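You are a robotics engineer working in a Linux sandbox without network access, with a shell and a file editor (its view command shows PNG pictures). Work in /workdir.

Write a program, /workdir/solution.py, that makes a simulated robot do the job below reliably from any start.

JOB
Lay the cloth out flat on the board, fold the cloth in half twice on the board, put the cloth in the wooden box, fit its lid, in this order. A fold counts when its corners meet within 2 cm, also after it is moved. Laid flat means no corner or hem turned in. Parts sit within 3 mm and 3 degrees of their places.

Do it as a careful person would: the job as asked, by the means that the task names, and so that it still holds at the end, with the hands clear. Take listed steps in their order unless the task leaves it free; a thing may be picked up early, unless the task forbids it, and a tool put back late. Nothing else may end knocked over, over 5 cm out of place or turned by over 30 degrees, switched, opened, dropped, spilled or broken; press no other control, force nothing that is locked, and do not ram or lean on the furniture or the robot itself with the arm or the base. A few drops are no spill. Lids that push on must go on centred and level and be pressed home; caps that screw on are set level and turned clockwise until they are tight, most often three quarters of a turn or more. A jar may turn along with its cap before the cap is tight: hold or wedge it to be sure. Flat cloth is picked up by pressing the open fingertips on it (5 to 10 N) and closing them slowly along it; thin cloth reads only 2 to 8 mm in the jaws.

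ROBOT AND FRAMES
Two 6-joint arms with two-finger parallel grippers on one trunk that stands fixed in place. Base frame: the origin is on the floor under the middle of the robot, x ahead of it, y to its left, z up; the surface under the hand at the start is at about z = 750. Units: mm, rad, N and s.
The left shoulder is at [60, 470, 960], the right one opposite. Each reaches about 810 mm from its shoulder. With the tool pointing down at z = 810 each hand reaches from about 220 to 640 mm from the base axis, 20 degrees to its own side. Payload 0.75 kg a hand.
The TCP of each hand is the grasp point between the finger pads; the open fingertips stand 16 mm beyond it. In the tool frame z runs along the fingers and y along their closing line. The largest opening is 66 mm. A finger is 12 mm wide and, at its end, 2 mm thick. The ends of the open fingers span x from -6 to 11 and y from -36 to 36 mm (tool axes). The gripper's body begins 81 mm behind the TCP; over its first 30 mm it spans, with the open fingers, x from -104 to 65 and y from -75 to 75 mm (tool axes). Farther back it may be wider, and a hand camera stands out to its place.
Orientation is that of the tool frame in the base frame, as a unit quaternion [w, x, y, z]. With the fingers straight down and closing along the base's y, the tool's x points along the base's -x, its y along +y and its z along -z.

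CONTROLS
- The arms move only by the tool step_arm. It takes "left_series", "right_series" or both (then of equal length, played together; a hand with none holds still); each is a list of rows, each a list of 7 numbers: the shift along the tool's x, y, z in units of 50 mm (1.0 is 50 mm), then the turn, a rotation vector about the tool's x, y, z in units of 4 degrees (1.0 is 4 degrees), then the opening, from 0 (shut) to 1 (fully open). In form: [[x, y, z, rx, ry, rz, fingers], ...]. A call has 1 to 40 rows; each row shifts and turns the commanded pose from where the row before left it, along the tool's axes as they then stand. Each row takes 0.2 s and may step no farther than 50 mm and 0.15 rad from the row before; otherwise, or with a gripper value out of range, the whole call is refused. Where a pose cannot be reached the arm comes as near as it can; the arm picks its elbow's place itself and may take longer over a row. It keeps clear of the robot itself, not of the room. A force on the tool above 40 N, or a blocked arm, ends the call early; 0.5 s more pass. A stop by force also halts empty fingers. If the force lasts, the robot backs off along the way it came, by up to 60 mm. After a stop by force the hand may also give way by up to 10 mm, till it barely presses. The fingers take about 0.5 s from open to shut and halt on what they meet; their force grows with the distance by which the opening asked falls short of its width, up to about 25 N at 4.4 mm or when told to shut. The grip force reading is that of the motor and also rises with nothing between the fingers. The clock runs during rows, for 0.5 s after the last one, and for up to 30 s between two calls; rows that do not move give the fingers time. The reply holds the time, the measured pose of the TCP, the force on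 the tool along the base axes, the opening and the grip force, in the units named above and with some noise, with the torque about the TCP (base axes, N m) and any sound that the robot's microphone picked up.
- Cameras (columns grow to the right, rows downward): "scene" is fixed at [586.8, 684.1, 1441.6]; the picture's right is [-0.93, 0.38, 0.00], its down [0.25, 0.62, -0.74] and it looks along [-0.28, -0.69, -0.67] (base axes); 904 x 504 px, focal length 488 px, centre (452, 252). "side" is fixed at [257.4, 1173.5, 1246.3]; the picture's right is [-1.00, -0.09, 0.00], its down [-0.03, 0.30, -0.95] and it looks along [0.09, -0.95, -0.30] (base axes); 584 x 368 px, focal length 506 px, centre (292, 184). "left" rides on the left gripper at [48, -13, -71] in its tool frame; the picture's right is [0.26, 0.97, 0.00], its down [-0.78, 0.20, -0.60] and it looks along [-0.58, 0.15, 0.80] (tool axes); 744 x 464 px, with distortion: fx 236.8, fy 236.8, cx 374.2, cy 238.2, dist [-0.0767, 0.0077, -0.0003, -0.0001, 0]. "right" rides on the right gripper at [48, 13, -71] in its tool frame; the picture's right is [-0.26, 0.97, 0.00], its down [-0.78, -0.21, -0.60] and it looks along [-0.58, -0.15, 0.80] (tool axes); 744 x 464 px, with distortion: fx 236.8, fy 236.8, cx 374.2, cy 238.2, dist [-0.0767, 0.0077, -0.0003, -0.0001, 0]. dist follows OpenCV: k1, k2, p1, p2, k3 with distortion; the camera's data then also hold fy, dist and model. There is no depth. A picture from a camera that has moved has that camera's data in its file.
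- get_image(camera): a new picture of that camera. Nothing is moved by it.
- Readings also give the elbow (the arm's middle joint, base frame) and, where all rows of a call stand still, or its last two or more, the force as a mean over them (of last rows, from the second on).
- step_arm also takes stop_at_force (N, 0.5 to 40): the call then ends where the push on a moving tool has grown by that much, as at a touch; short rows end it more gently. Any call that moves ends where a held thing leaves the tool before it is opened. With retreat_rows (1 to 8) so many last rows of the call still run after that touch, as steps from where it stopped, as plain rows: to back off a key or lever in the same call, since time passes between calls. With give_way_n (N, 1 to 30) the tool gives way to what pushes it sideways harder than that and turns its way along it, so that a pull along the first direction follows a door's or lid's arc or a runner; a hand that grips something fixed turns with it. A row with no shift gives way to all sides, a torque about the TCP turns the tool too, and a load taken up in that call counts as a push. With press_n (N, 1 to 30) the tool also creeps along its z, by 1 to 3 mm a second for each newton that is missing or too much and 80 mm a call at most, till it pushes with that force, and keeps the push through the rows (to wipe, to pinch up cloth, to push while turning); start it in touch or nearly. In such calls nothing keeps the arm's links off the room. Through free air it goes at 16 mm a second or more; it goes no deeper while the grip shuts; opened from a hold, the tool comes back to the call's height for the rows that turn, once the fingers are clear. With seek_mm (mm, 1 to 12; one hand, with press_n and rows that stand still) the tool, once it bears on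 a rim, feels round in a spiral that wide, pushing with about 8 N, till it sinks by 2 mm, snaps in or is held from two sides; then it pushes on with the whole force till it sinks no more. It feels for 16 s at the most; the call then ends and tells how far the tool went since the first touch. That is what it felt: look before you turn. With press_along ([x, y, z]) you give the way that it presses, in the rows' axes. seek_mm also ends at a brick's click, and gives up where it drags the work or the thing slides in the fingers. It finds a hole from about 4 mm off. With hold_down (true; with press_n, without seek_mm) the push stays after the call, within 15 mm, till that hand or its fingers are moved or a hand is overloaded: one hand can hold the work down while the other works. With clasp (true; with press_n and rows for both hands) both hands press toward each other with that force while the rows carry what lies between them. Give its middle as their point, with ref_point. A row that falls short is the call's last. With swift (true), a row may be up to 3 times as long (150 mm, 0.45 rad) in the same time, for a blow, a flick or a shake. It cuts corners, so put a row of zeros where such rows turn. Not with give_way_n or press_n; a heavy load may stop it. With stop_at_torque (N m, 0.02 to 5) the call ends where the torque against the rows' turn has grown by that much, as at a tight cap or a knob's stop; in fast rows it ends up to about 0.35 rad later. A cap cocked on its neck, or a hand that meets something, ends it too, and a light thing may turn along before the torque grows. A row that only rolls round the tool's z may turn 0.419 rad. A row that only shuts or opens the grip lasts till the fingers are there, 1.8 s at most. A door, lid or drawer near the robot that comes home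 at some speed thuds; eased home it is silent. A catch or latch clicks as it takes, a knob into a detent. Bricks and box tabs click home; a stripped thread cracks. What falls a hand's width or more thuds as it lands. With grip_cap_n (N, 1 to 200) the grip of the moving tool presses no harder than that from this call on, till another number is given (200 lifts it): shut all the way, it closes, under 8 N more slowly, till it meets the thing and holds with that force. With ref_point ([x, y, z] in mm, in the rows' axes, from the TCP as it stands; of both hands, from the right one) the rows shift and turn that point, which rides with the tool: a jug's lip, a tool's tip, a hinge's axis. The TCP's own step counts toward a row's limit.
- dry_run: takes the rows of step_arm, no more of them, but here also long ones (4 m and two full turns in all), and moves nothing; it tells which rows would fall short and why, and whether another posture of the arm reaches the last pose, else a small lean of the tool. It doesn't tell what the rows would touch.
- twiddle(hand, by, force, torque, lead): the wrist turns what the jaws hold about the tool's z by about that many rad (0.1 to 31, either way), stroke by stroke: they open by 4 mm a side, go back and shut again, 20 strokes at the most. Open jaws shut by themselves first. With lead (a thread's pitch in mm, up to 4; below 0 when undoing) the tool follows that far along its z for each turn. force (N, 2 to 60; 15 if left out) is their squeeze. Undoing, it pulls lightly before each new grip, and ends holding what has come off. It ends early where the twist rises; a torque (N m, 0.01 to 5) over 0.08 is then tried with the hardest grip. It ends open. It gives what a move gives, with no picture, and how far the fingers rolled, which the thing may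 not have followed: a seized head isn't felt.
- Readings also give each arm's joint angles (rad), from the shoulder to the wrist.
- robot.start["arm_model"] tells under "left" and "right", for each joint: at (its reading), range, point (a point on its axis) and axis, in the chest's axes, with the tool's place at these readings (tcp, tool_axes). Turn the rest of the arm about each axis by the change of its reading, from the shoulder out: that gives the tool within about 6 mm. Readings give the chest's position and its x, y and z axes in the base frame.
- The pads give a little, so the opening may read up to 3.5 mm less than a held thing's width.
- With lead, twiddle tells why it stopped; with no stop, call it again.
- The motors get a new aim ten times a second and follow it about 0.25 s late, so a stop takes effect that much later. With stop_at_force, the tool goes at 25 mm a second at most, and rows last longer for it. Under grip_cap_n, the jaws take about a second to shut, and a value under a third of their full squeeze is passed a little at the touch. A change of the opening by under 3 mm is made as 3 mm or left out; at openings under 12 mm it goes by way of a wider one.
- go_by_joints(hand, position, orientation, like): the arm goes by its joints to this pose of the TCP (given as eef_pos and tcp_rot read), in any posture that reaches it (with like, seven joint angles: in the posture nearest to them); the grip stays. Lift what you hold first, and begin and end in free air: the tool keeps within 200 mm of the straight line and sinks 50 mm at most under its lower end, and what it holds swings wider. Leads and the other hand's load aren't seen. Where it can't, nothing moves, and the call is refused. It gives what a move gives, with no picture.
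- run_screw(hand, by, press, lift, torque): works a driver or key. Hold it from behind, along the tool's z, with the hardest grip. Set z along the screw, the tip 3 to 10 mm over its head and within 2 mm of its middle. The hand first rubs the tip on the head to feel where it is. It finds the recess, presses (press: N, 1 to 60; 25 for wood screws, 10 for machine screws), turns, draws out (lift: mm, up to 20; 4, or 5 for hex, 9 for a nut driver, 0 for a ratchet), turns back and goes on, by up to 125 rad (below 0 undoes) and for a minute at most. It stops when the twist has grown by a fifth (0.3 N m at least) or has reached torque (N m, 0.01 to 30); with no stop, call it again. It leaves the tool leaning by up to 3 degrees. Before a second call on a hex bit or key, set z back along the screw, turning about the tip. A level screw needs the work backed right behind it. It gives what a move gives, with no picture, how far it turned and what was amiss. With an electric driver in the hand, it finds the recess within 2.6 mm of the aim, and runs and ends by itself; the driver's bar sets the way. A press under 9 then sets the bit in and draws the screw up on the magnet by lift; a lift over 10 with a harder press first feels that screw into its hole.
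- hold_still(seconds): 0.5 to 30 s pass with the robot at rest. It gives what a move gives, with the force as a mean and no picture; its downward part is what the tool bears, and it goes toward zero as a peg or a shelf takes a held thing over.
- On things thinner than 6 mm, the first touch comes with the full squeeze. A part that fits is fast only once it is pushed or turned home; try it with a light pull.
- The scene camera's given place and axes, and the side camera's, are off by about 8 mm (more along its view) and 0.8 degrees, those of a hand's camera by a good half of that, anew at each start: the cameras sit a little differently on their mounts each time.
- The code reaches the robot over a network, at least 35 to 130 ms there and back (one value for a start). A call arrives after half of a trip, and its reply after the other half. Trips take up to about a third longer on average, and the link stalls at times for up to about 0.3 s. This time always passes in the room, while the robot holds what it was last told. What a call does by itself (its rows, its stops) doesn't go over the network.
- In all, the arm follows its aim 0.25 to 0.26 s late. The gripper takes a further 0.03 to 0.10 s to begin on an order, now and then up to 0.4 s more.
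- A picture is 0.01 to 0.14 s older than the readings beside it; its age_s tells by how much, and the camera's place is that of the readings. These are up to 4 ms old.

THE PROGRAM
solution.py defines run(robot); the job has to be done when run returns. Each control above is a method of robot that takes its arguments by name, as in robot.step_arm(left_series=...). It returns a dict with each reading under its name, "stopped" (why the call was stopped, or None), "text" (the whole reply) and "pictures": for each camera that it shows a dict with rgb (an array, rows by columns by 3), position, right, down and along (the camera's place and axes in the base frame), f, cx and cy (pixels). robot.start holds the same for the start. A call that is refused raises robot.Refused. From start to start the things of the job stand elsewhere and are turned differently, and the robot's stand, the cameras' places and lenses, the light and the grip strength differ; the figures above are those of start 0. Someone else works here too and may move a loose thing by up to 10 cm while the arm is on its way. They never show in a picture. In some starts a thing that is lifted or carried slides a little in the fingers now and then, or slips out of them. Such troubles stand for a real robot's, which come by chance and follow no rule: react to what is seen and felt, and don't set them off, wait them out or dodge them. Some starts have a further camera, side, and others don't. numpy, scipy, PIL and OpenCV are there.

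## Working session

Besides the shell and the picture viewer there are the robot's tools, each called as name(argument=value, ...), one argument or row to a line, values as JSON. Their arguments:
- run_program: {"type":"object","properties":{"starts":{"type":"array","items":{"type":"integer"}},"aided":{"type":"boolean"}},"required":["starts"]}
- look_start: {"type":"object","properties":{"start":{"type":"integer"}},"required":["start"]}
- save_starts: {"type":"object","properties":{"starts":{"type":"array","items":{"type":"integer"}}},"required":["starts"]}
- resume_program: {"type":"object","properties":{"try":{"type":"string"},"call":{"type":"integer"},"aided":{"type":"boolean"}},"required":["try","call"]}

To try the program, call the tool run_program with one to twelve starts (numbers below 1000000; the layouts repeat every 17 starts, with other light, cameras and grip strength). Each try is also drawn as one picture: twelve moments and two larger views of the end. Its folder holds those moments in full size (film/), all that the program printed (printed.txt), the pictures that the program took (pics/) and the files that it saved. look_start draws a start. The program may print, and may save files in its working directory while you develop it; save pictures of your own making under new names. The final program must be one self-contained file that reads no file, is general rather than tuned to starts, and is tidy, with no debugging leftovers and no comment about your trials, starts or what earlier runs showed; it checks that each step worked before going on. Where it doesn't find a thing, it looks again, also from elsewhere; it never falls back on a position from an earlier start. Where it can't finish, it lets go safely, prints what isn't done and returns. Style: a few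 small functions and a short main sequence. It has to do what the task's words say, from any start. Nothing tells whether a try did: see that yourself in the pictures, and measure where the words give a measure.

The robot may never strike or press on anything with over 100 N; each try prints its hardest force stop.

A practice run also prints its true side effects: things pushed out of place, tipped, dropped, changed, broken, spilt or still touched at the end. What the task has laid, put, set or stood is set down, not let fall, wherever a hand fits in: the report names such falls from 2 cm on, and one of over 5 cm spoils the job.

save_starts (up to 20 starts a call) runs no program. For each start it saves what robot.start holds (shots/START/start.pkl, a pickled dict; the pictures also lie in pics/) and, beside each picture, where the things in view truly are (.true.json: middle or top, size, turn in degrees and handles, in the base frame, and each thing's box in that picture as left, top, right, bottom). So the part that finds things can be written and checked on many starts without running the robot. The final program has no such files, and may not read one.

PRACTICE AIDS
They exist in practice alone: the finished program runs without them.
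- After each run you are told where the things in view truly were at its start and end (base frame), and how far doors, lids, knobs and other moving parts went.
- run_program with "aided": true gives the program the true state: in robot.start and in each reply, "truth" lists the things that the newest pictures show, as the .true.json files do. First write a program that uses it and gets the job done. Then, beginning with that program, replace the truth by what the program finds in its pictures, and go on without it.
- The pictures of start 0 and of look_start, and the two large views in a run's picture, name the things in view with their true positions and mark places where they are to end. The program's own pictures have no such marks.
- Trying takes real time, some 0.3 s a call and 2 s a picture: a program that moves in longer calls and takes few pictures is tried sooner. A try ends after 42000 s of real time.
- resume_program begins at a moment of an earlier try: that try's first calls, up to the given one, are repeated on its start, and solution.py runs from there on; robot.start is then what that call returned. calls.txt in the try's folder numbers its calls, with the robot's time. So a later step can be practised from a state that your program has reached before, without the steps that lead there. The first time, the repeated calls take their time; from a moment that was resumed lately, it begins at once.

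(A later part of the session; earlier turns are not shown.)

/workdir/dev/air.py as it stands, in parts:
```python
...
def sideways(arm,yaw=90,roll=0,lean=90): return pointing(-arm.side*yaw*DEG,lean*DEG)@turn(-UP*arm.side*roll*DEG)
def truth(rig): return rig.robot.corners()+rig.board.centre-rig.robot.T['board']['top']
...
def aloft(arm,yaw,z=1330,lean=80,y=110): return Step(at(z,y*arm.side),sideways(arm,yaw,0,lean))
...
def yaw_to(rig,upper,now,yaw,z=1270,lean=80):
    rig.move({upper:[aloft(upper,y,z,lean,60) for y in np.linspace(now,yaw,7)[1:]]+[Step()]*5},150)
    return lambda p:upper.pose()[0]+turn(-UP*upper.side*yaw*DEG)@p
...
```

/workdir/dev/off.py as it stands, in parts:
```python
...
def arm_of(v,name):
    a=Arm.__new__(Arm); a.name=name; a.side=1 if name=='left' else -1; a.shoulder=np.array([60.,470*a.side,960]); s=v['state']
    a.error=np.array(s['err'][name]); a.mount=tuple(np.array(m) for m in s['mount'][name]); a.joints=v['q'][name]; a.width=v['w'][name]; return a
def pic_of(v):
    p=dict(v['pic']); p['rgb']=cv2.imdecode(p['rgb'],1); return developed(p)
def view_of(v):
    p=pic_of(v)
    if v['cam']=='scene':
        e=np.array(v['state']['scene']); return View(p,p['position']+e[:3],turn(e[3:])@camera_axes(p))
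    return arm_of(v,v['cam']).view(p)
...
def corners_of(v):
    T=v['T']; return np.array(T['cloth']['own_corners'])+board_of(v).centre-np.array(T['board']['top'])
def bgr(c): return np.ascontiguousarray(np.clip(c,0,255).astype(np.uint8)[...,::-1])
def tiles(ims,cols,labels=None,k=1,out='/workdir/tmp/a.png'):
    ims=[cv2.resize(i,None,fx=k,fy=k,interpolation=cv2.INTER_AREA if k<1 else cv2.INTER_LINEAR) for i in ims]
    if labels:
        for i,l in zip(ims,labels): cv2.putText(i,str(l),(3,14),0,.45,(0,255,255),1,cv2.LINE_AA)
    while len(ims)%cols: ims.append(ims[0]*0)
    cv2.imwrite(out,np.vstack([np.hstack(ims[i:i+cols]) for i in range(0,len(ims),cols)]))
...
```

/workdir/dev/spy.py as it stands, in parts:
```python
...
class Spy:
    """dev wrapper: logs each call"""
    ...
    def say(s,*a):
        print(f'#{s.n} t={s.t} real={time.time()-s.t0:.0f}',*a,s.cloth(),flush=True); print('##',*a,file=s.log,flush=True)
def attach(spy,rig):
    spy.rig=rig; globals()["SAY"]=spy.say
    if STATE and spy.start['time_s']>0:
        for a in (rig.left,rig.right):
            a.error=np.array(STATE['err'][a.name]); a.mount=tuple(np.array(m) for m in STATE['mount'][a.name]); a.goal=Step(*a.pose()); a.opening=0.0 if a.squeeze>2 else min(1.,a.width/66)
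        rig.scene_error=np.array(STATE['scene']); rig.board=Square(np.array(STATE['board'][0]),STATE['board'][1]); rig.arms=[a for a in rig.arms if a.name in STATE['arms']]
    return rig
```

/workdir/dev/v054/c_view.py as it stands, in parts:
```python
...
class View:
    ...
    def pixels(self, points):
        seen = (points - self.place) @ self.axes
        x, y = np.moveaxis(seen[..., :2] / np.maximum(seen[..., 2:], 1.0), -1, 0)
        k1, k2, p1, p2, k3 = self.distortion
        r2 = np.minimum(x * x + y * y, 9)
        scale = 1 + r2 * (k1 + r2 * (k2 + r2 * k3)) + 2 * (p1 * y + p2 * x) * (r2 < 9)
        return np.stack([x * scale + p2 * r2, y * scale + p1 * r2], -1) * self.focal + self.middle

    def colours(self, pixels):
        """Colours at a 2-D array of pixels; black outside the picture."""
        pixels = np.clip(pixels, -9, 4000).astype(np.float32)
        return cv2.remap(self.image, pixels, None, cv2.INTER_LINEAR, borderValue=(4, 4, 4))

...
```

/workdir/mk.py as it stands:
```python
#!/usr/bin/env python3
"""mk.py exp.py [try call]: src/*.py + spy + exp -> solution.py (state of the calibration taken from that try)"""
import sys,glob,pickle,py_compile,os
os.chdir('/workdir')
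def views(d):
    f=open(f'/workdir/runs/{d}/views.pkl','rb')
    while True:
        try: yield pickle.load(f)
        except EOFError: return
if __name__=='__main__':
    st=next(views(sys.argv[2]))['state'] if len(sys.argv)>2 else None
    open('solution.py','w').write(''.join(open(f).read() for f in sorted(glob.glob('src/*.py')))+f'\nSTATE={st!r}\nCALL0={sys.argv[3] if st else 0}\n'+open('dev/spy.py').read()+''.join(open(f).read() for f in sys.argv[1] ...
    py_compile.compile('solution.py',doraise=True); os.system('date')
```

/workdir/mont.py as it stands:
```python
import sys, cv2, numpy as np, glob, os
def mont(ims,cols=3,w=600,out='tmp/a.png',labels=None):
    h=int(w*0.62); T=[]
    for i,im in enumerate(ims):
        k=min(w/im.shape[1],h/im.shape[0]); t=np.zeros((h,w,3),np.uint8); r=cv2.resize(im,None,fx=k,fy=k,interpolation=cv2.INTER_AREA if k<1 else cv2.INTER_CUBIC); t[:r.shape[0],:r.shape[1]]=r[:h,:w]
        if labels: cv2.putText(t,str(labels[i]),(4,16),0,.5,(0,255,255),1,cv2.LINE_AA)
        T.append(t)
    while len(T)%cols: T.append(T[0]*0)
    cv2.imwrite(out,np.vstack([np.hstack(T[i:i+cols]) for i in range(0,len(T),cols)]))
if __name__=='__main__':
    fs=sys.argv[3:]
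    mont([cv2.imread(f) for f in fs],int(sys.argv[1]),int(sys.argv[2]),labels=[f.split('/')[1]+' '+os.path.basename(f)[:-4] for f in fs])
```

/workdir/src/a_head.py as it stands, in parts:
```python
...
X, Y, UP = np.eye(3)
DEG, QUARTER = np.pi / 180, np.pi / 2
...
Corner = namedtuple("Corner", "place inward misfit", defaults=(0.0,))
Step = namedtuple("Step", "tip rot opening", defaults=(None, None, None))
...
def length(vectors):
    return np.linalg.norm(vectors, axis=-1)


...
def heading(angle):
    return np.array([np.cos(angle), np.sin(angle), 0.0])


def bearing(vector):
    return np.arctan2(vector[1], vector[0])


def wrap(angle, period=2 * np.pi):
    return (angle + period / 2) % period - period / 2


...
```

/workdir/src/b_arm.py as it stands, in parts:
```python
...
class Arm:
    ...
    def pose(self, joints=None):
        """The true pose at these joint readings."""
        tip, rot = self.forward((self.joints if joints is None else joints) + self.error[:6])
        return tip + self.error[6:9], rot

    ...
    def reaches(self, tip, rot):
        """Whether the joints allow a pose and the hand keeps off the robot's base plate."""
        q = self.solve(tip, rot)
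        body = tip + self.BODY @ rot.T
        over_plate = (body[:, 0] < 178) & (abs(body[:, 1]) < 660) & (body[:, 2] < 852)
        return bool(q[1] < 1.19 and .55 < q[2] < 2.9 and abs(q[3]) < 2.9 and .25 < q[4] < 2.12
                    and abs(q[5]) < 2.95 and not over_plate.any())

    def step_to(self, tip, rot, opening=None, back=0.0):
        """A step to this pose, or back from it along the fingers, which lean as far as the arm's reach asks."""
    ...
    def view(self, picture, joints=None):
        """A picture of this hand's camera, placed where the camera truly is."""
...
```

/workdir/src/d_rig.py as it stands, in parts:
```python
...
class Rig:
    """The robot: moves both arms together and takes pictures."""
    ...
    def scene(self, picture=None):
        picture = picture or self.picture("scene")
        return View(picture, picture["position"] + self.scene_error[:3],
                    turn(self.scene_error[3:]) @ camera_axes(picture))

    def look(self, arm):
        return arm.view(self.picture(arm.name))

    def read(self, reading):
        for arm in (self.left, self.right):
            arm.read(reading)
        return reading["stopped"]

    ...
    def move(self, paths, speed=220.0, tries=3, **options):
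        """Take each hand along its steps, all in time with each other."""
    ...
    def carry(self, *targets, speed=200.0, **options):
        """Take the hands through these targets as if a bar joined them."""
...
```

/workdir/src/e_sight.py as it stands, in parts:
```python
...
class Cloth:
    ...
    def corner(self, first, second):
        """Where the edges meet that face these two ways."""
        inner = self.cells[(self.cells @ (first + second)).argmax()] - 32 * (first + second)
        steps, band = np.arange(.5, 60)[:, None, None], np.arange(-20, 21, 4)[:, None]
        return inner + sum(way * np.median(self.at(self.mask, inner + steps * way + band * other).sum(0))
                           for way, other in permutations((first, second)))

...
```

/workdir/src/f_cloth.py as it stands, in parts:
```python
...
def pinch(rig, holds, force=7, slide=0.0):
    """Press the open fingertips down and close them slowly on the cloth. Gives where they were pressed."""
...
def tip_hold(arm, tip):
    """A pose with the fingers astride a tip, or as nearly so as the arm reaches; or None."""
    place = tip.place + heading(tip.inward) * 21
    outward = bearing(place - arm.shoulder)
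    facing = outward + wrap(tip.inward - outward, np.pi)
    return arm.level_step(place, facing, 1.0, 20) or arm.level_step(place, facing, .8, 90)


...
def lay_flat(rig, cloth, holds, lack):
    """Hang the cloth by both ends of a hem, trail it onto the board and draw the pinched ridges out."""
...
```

View /workdir/tmp/a.png

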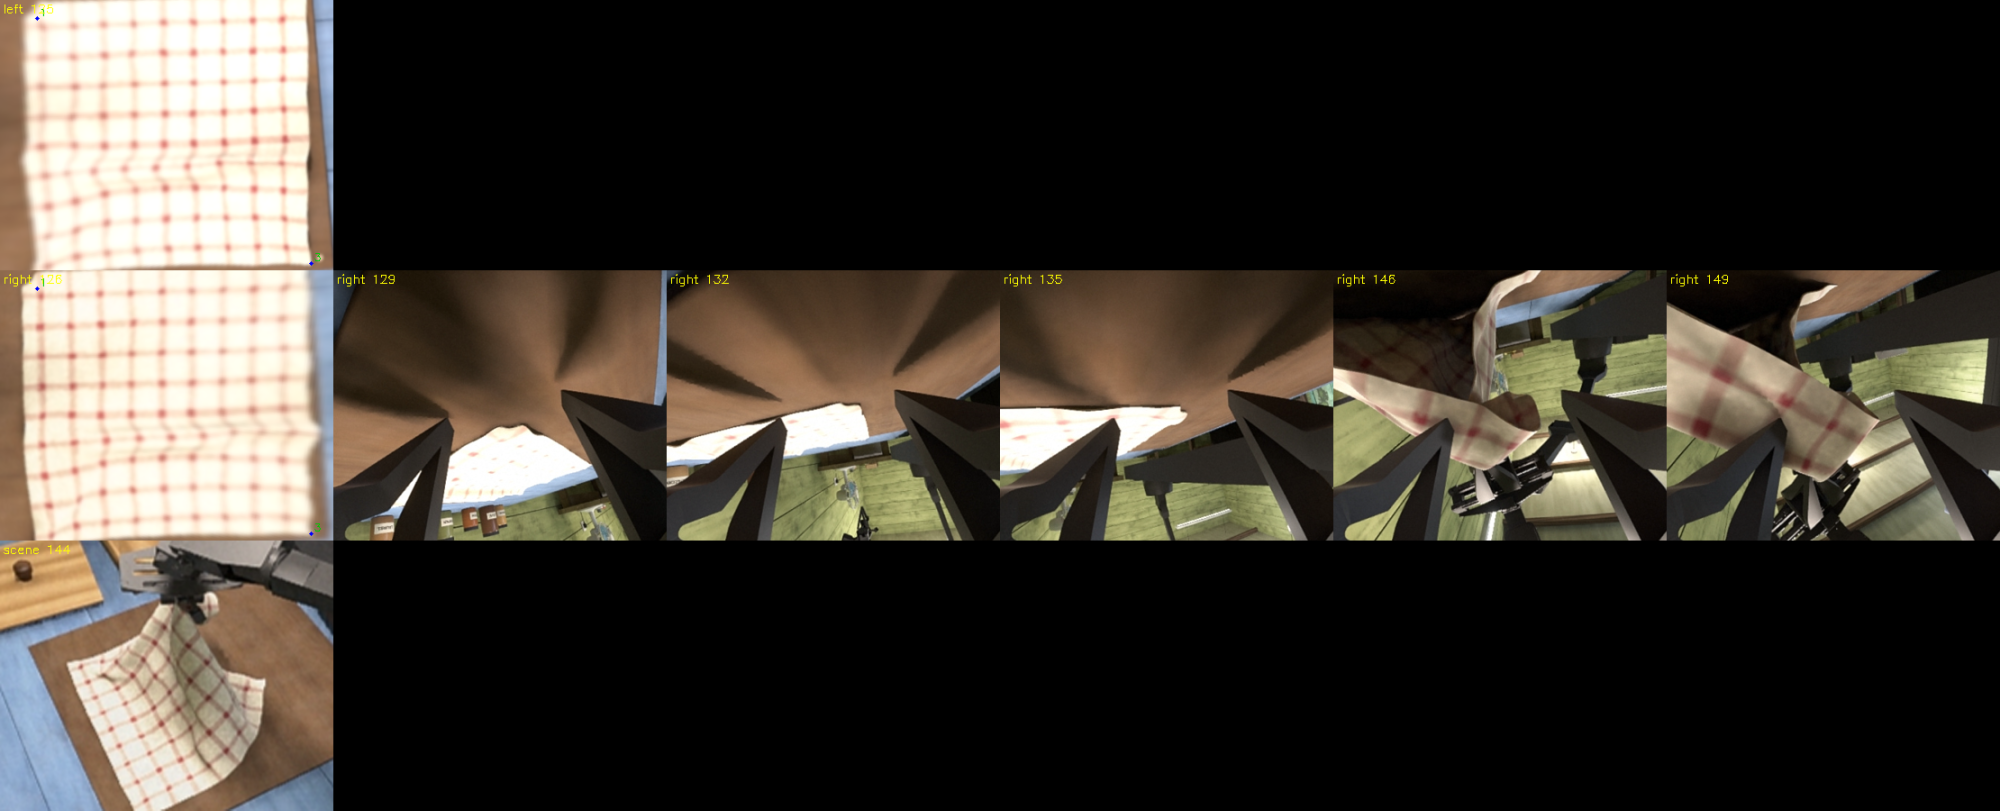

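```bash
cd /workdir && cat > tmp/v8.py <<'E'
"""v8.py dir n1,n2.. [x0 y0 x1 y1] [k] [cols]"""
exec(open('/workdir/dev/off.py').read())
N=[int(x) for x in sys.argv[2].split(',')] if ',' in sys.argv[2] else range(*map(int,sys.argv[2].split('-')))
x0,y0,x1,y1=map(int,sys.argv[3:7]) if len(sys.argv)>6 else (0,0,744,464)
V=[v for v in mk.views(sys.argv[1]) if v['n'] in N]
def crop(v):
    if v['cam']!='scene': return bgr(pic_of(v)['rgb'][y0:y1,x0:x1])
    c=view_of(v).pixels(np.array(v['T']['cloth']['centre'])); return cv2.resize(bgr(cv2.getRectSubPix(pic_of(v)['rgb'],(int(260*(x1-x0)/(y1-y0)),260),tuple(c))),(x1-x0,y1-y0))
tiles([crop(v) for v in V],int(sys.argv[8]) if len(sys.argv)>8 else len(V),[f"{v['cam'][0]}{v['n']}" for v in V],float(sys.argv[7]) if len(sys.argv)>7 else 1)
E
python3 tmp/v8.py 055_start12 129,146,149 280 140 460 320 2.6
```

```text
(no output)
```

View /workdir/tmp/a.png

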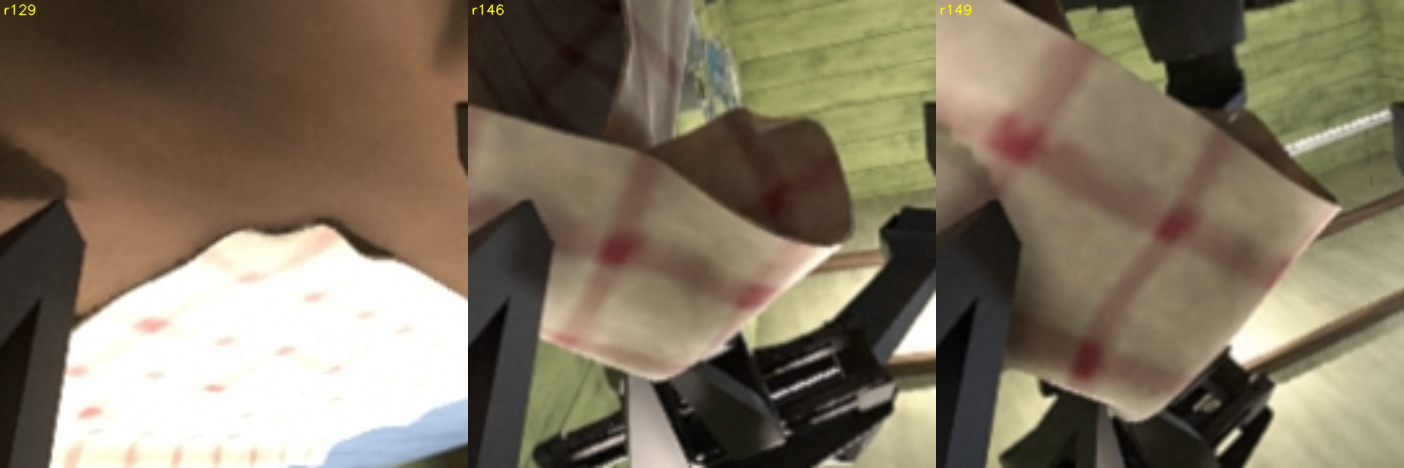

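```bash
cd /workdir && cat > dev/e28.py <<'E'
def run(robot):
    spy=Spy(robot); rig=attach(spy,Rig(spy))
    try:
        upper,arm=rig.left,rig.right
        rig.scene(); T=truth(rig); p=T[3]*(X+Y)+UP*(rig.board.centre[2]+2)
        hold=tip_hold(upper,Corner(p,bearing(T[1]-T[3]))); pinch(rig,{upper:hold})
        rig.carry({upper:Step(np.array([450,60,1050.]),hold.rot)})
        rig.move({upper:[aloft(upper,50,1300,80,60)]+[Step()]*8,arm:[Step(np.array([300.,-190,1000]),sideways(arm,85,40,60))]})
        rig.scene(); T=truth(rig); SAY('hung',(T-upper.pose()[0]).round().tolist())
        n=T[1]-(T[0]+T[2])/2; yaw=np.clip(50+wrap(bearing(n),np.pi)/DEG,-10,104); SAY('yaw',yaw,bearing(n)/DEG)
        yaw_to(rig,upper,50,yaw,1300)
        rot=sideways(arm,85,165,80)
        rig.move({arm:[Step(np.array([340.,-190,980]),sideways(arm,85,110,75)),arm.step_to(np.array([380.,-170,960]),rot,1.0)]})
        for k in range(2):
            rig.look(arm); rig.scene(); T=truth(rig); SAY('before',(T-upper.pose()[0]).round().tolist(),length(T[1]-upper.pose()[0]))
            tip=T[1]+UP*(22+14*k)+rot[:,2]*25
            rig.move({arm:[arm.step_to(tip,rot,1.0,b) for b in (140,80)]+[Step()]}); rig.look(arm)
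            rig.move({arm:[arm.step_to(tip,rot,1.0,b) for b in (40,0)]+[Step()]},100); rig.look(arm)
            rig.move({arm:[Step(opening=0.005)]+[Step()]*8},grip_cap_n=2); rig.look(arm); SAY('shut',arm.width,arm.squeeze)
            for d in (15,30,45,70):
                rig.move({arm:[arm.step_to(tip-UP*d,rot)]},40); rig.look(arm); SAY('down',d,arm.width,arm.squeeze,arm.pose()[0]-tip,length(truth(rig)[1]-upper.pose()[0]))
            rig.move({arm:[Step(opening=1.0),arm.step_to(tip-UP*60,rot,1.0,80),arm.step_to(tip-UP*30,rot,1.0,80)]})
        rig.look(arm); rig.scene()
    except Exception: import traceback; spy.say(traceback.format_exc()[-700:])
    print(' '*3000)
E
./mk.py dev/air.py+dev/e28.py 050_start12 120
```

```text
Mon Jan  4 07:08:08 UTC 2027
```

resume_program(
  try="050_start12",
  call=120,
  aided=true,
)

```text
start 12: the program ran to its end; ended at 310 s after 53 calls; force stops 0; side effects: paste cloth is still touched; picture: runs/067_start12/film.png
truly, at the start (base frame, mm): cloth middle [323.0, 285.0, 763.0], its own corners [[262.0, 338.0, 743.0], [244.0, 256.0, 755.0], [429.0, 312.0, 743.0], [314.0, 359.0, 743.0]], 22% lying open; board top [395.0, -81.0, 748.0], turned -85.0 degrees; cloth box top [337.0, -438.0, 748.0], turned -85.0 degrees; wooden lid middle [592.0, -428.0, 764.0], turned 179.0 degrees; wooden box middle [337.0, -438.0, 765.0], turned -85.0 degrees
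truly, at the end (base frame, mm): cloth middle [416.0, 62.0, 1093.0], its own corners [[434.0, 32.0, 1015.0], [392.0, 58.0, 888.0], [473.0, 101.0, 1057.0], [415.0, 67.0, 1321.0]], 14% lying open; board top [395.0, -81.0, 748.0], turned -85.0 degrees; cloth box top [337.0, -438.0, 748.0], turned -85.0 degrees; wooden lid middle [592.0, -428.0, 764.0], turned 179.0 degrees; benzoin jar middle [773.0, 22.0, 797.0], turned -67.0 degrees; laurel jar middle [768.0, -78.0, 780.0], turned -85.0 degrees; juniper jar middle [758.0, 106.0, 789.0], turned -97.0 degrees; myrrh jar middle [735.0, 206.0, 780.0], turned -105.0 degrees; sage jar middle [772.0, -203.0, 789.0], turned -82.0 degrees; wooden box middle [337.0, -438.0, 765.0], turned -85.0 degrees
```

```bash
cd /workdir && ./pc 067_start12 150; python3 tmp/v8.py 067_start12 120-200 172 40 572 400 .6 7
```

```text
#133 hung [[49,21,-276],[-9,-31,-387],[-12,64,-240],[-2,12,26]] [[455,80,1021],[397,28,910],[394,123,1057],[404,71,1323]] open=0.16 top=1323.0
#133 yaw 104 -110.51331906828398 [[455,80,1021],[397,28,910],[394,123,1057],[404,71,1323]] open=0.16 top=1323.0
#137 before [[42,-28,-280],[-35,-7,-391],[39,47,-245],[6,8,22]] 392.5806042647813 [[449,31,1021],[372,52,910],[446,106,1056],[413,67,1323]] open=0.16 
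#143 shut 1.9 4.9 [[448,30,1021],[395,54,913],[447,106,1056],[413,67,1323]] open=0.15 top=1323.0
#146 down 15 1.9 3.9 [ 0.8 0.3 -14.1] 397.1286935273909 [[452,13,1025],[397,55,904],[465,87,1059],[413,67,1323]] open=0.15 top=1323.0
#148 down 30 1.9 4.7 [ 0.6 1.2 -26.6] 408.21619620037615 [[462,15,1026],[395,55,892],[455,89,1061],[413,67,1323]] open=0.14 top=1323.0
#150 down 45 1.9 4.3 [ 0.7 1.6 -41.6] 419.0112493309421 [[467,8,1028],[395,55,881],[453,82,1060],[414,67,1322]] open=0.14 top=1322.0
#152 down 70 2.2 3.4 [ 4.7 1.9 -59.5] 433.1860788710777 [[468,-2,1030],[397,55,864],[466,73,1059],[415,67,1320]] open=0.11 top=1320.0
#155 before [[22,-18,-285],[-14,-11,-408],[64,42,-243],[6,9,23]] 408.49050312553936 [[430,40,1013],[394,47,890],[472,100,1055],[414,67,1321]] open=0.1
#161 shut 1.9 4.9 [[407,42,1014],[421,61,895],[455,105,1053],[414,67,1321]] open=0.13 top=1321.0
#164 down 15 1.9 4.4 [ -1.2 -0.2 -14.7] 415.3164723282885 [[419,36,1015],[421,57,883],[470,48,1053],[414,67,1321]] open=0.15 top=1321.0
#166 down 30 1.9 4.2 [ 0.3 0.2 -26.9] 422.4282671336625 [[427,67,1012],[424,55,876],[471,58,1055],[414,67,1321]] open=0.14 top=1321.0
#168 down 45 1.9 4.1 [ 1.3 1.5 -38.8] 432.4681314231325 [[425,44,1014],[425,54,866],[500,46,1064],[414,67,1321]] open=0.13 top=1321.0
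#170 down 70 1.9 4.6 [ 1.7 3.5 -57.2] 445.52295517057524 [[423,29,1017],[425,52,852],[522,1,1075],[415,67,1320]] open=0.11 top=1320.0
```

View /workdir/tmp/a.png

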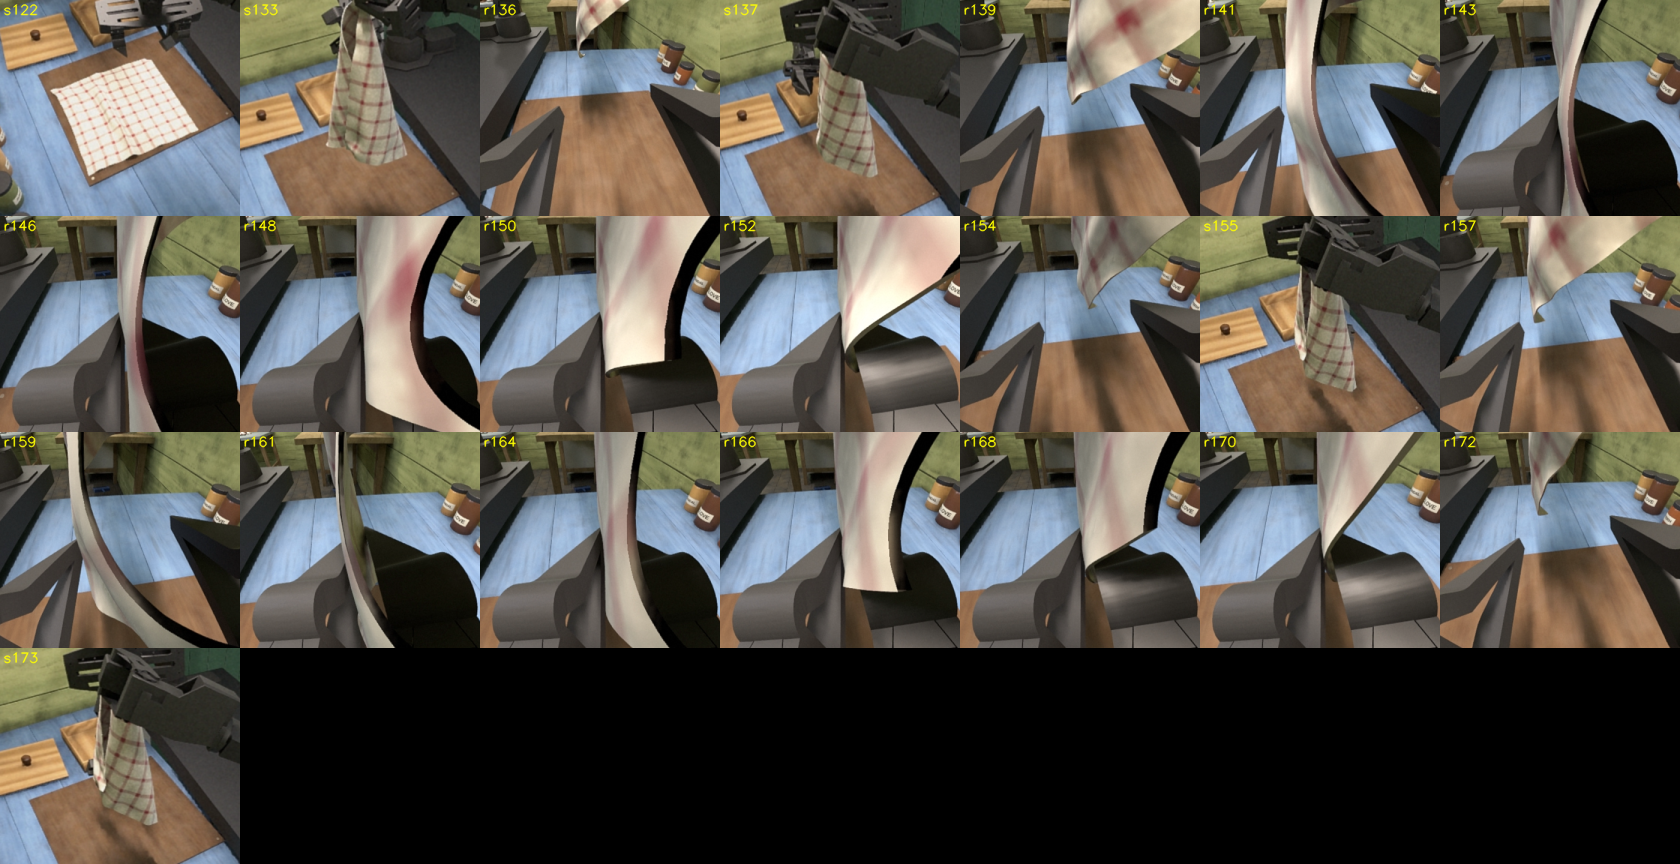

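```bash
cd /workdir && python3 tmp/v8.py 067_start12 136,139,154,157,172 310 80 450 240 2.4; ./lg 067_start12 143 172 | cut -c1-170 | head -40
```

```text
143 pic right look
## shut 1.9 4.9
144 go_by_joints anchor t=282.7 
 r [369.9 77.7 925.1] e=[-0.1 -0.1 -0.9] F=[0.4, 0.1, -1.1] w=1.9 g=4.8 lean=-72
145 t=283.9 
 r [369.4 77.7 911.9] e=[0.8 0.3 0.9] F=[-0.5, -0.3, 3.1] w=1.9 g=3.9 lean=-72
146 pic right look
## down 15 1.9 3.9 [0.8 0.3 -14.1] 397.1286935273909
147 t=285.3 
 r [369.2 78.7 899.5] e=[0.6 1.2 3.4] F=[-3.6, -4.0, 4.5] w=1.9 g=4.7 lean=-72
148 pic right look
## down 30 1.9 4.7 [0.6 1.2 -26.6] 408.21619620037615
149 t=286.5 
 r [369.2 79.1 884.5] e=[0.7 1.6 3.4] F=[-3.5, -4.4, 5.4] w=1.9 g=4.3 lean=-72
150 pic right look
## down 45 1.9 4.3 [0.7 1.6 -41.6] 419.0112493309421
151 t=288.7 
 r [373.3 79.4 866.5] e=[4.7 1.9 10.5] F=[-3.3, -3.2, 7.3] w=2.2 g=3.4 lean=-72
152 pic right look
## down 70 2.2 3.4 [4.7 1.9 -59.5] 433.1860788710777
153 t=290.9 
 r [362. -1.5 909.2] e=[0.2 -0.5 -0.8] F=[5.0, 4.0, -5.2] w=66.0 g=0.1 lean=-72
154 pic right look
155 pic scene scene
## before [[22.0, -18.0, -285.0], [-14.0, -11.0, -408.0], [64.0, 42.0, -243.0], [6.0, 9.0, 23.0]] 408.49050312553936
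156 t=292.9 
 r [383.4 -3.6 935.1] e=[-0.3 2.4 1.1] F=[-4.3, -4.3, 1.0] w=66.0 g=0.0 lean=-72
157 pic right look
158 t=294.9 
 r [390.9 72.1 921.5] e=[0.4 -0.4 1.4] F=[-4.0, -4.4, 2.5] w=66.0 g=0.0 lean=-72
159 pic right look
160 t=301.1 
 r [392.7 73.1 920.5] e=[2.2 0.6 0.4] F=[-0.8, -1.8, 0.9] w=1.9 g=4.9 lean=-72
161 pic right look
## shut 1.9 4.9
162 go_by_joints anchor t=302.0 
 r [392.1 73. 919.7] e=[-0.6 -0.1 -0.8] F=[-0.9, -0.7, -1.7] w=1.9 g=4.0 lean=-72
163 t=303.2 
 r [389.4 72.3 905.4] e=[-1.2 -0.2 0.3] F=[0.7, 0.7, 2.9] w=1.9 g=4.4 lean=-72
164 pic right look
```

View /workdir/tmp/a.png

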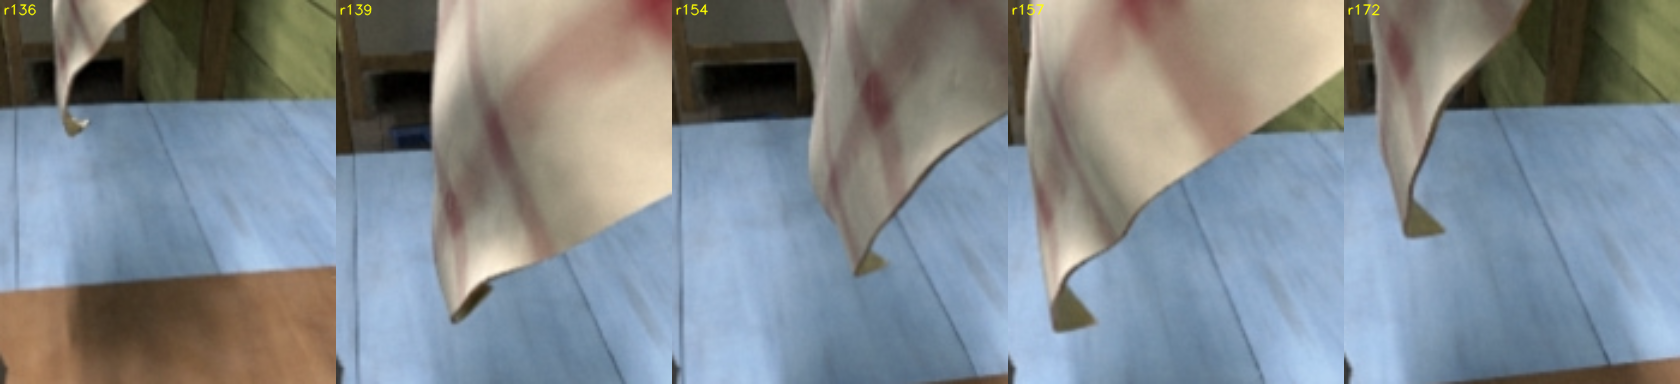

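```bash
cd /workdir; cat > tmp/x1.py <<'E'
exec(open('/workdir/dev/off.py').read())
ims=[];L=[]
for d in ('056_start0','056_start1','056_start2','056_start5','056_start6','056_start12'):
    V=[v for v in mk.views(d) if 'take' in v['where']]
    for c in ('right','left'):
        W=[v for v in V if v['cam']==c]
        if W: ims.append(bgr(pic_of(W[0])['rgb'])); L.append(d+c)
tiles(ims,4,L,.6)
E
python3 tmp/x1.py; ./pq 058 . 170 | head -40
```

```text
== 0
#24 grab 22 2.7 10.5
#36 lowest [44.2 -28.9 -251.1] [60.8 -28.3 -263.1]
#43 took 0 11.8 [-35.2 -1.5 -5.9]
#43 deways(arm,85,180); take(rig,arm,W(low)+UP*22+rot[:,2]*10,rot)
 ~~~~^^^^^^^^^^^^^^^^^^^^^^^^^^^^^^^^^^^^^^
 File "solution.py", line 1206, in take
 if not arm.holding: raise Trouble('missed')
 ^^^^^^^^^^^^^^^^^^^^^^^
<run_path>.Trouble: missed
== 1
#24 grab 22 11 9.2
#36 lowest [-14.3 -40.8 -288. ] [-7.5 -40.1 -291.5]
#43 took 1.9 11.1 [-21.3 1.4 -14.5]
#48 hung 1.9 [[-49, -19, -255], [-8, -16, 24], [-17, 20, -279], [30, 0, -412]]
#56 lowest [21.8 -43.7 -415.8] [31.2 -31.8 -411.1]
#56 ends [[-72.2 -32. 61.7]
 [43.6 55.6 71.4]]
#56 need [-164. -12.] 38.14177585350129 -1.7763568394002505e-15
#63 took 1.8 11 [-66.4 6.7 36.1]
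#68 hung 1.8 [[-10, 51, -184], [-10, 19, -362], [33, -32, -301], [-3, 50, -29]]
#76 wing [-51.2 18.8 -22.8]
== 2
#24 grab 22 10.6 7.5
#36 lowest [35. -4.4 -229.8] [47.5 -2.7 -233.3]
#43 took 0 0 [-21.4 21.2 9.3]
#43 deways(arm,85,180); take(rig,arm,W(low)+UP*22+rot[:,2]*10,rot)
 ~~~~^^^^^^^^^^^^^^^^^^^^^^^^^^^^^^^^^^^^^^
 File "solution.py", line 1206, in take
 if not arm.holding: raise Trouble('missed')
 ^^^^^^^^^^^^^^^^^^^^^^^
<run_path>.Trouble: missed
== 6
#24 grab 22 3.2 11.5
#36 lowest [19.6 -49.4 -241.9] [32.9 -65.3 -251.8]
#43 took 2 10 [-30.4 3.8 -30.8]
#48 hung 1.8 [[31, -33, -242], [-1, -39, 36], [-41, -2, -266], [-3, 41, -389]]
#56 lowest [15.7 54.6 -380. ] [14.2 52.5 -388.7]
#56 ends [[-55.1 -38.2 74.3]
 [24.5 -71.7 65.9]]
```

View /workdir/tmp/a.png

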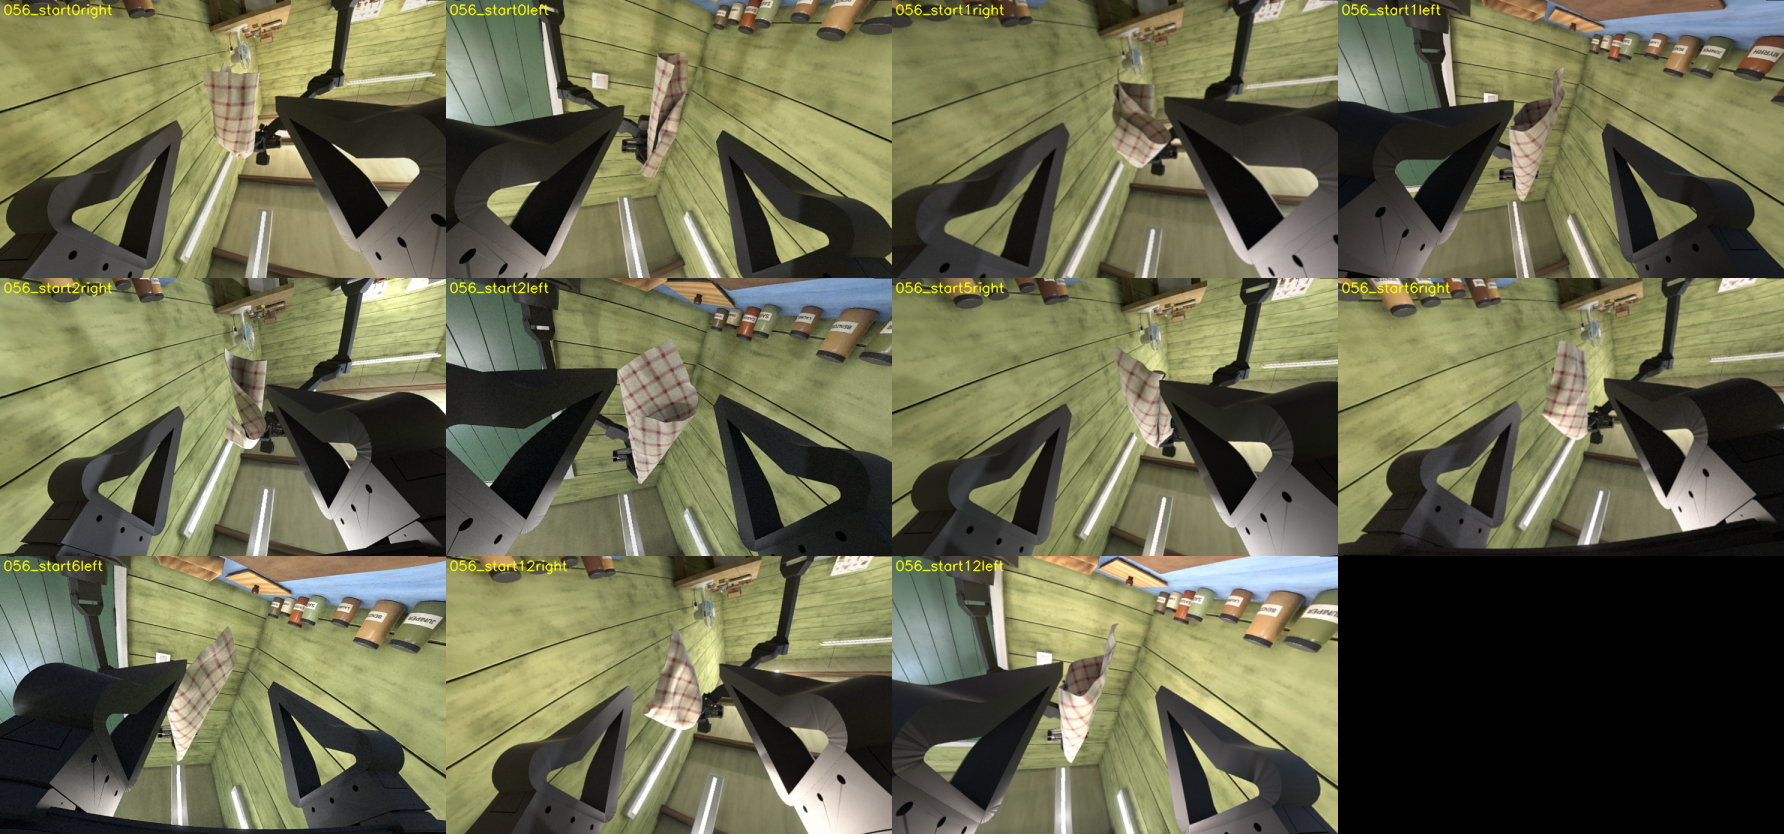

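```bash
cd /workdir
cat > tmp/x2.py <<'E'
exec(open('/workdir/dev/off.py').read())
exec(open('/workdir/dev/air.py').read())
v=next(mk.views('067_start12')); R=arm_of(v,'right'); R.error*=0
def rng(f,xs):
    ok=[x for x in xs if f(x)]; 
    if not ok: return '-'
    out=[];s=ok[0];p=s
    for x in ok[1:]+[None]:
        if x is None or x-p>xs[1]-xs[0]: out.append(f'{s}..{p}'); s=x
        p=x
    return ','.join(out)
print('holder yaw range')
for x,y in ((380,-40),(380,-90),(420,-40),(420,-90),(380,-140)):
  for z in (1330,1380,1430):
    print(x,y,z,[(l,rng(lambda h:R.reaches(np.array([x,y,z]),sideways(R,h,0,l)),list(range(-90,181,5)))) for l in (70,90,105)])
print('taker heading range, roll 180')
for x,y in ((380,40),(380,90),(380,140),(430,90),(380,-60),(260,0),(260,60),(480,-60)):
    print(x,y,[(z,l,rng(lambda h:R.reaches(np.array([x,y,z]),sideways(R,h,180,l)),list(range(-30,161,5)))) for z in (900,1000) for l in (80,90)])
E
python3 tmp/x2.py
```

```text
holder yaw range
380 -40 1330 [(70, '15..90'), (90, '-5..45,60..110'), (105, '-15..45,60..120')]
380 -40 1380 [(70, '50..55'), (90, '10..100'), (105, '-5..40,65..110')]
380 -40 1430 [(70, '-'), (90, '25..80'), (105, '5..45,65..100')]
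380 -90 1330 [(70, '0..100'), (90, '-15..45,55..115'), (105, '-30..45,55..130')]
380 -90 1380 [(70, '25..75'), (90, '-5..105'), (105, '-20..40,60..120')]
380 -90 1430 [(70, '-'), (90, '10..90'), (105, '-5..40,60..105')]
420 -40 1330 [(70, '25..80'), (90, '0..45,55..100'), (105, '-10..45,55..110')]
420 -40 1380 [(70, '-'), (90, '10..90'), (105, '0..40,60..100')]
420 -40 1430 [(70, '-'), (90, '30..70'), (105, '10..40,60..90')]
420 -90 1330 [(70, '5..85'), (90, '-15..40,55..105'), (105, '-25..40,50..120')]
420 -90 1380 [(70, '30..60'), (90, '0..95'), (105, '-15..35,60..110')]
420 -90 1430 [(70, '-'), (90, '15..80'), (105, '-5..35,55..95')]
380 -140 1330 [(70, '-10..105'), (90, '-30..40,50..120'), (105, '-40..40,50..135')]
380 -140 1380 [(70, '5..85'), (90, '-20..110'), (105, '-30..35,55..125')]
380 -140 1430 [(70, '-'), (90, '-5..95'), (105, '-20..35,55..110')]
taker heading range, roll 180
380 40 [(900, 80, '-15..50,65..130'), (900, 90, '-15..50,70..130'), (1000, 80, '-15..50,65..130'), (1000, 90, '-15..50,65..135')]
380 90 [(900, 80, '-5..50,70..125'), (900, 90, '0..50,70..120'), (1000, 80, '-5..55,65..125'), (1000, 90, '-5..50,70..125')]
380 140 [(900, 80, '10..55,70..115'), (900, 90, '15..55,70..110'), (1000, 80, '10..55,70..115'), (1000, 90, '10..55,70..115')]
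430 90 [(900, 80, '0..50,65..115'), (900, 90, '5..45,65..110'), (1000, 80, '0..50,60..115'), (1000, 90, '0..50,65..115')]
380 -60 [(900, 80, '-30..45,60..150'), (900, 90, '-30..40,60..145'), (1000, 80, '-30..45,60..150'), (1000, 90, '-30..45,60..150')]
260 0 [(900, 80, '60..60,75..160'), (900, 90, '55..55,75..160'), (1000, 80, '-30..60,75..160'), (1000, 90, '-30..60,75..160')]
260 60 [(900, 80, '60..60,80..155'), (900, 90, '55..60,80..150'), (1000, 80, '-15..60,75..155'), (1000, 90, '-15..60,80..155')]
480 -60 [(900, 80, '-30..35,55..120'), (900, 90, '-30..35,55..120'), (1000, 80, '-30..35,50..125'), (1000, 90, '-30..35,55..125')]
```

```bash
cd /workdir && cat > tmp/x1.py <<'E'
exec(open('/workdir/dev/off.py').read())
ims=[];L=[]
for d in ('056_start0','056_start1','056_start2','056_start5','056_start6','056_start12'):
    V=[v for v in mk.views(d) if 'take' in v['where']]
    for c in ('right','left'):
        W=[v for v in V if v['cam']==c]
        if not W: continue
        v=W[0]; view=view_of(v); T=corners_of(v); t=T[T[:,2].argmin()]
        ac=heading(bearing(t-view.place)-QUARTER)
        P=t+np.arange(-180,181,2)[:,None]*ac+np.arange(160,-80,-2)[:,None,None]*UP
        col=view.colours(view.pixels(P)); r,g,b=np.moveaxis(np.log(col),-1,0)
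        f=lambda a,lo,hi:cv2.applyColorMap(np.uint8(np.clip((a-lo)/(hi-lo),0,1)*255),cv2.COLORMAP_JET)
        ims.append(np.vstack([bgr(col),f(2*g-r-b,-.2,.6),f(r-b,-.2,.6)])); L.append(d[9:]+c[0]+f' {abs(bearing(t-view.place))/DEG:.0f} {(t-view.place)[2]:.0f}')
tiles(ims,6,L,1.2)
E
python3 tmp/x1.py
```

```text
(no output)
```

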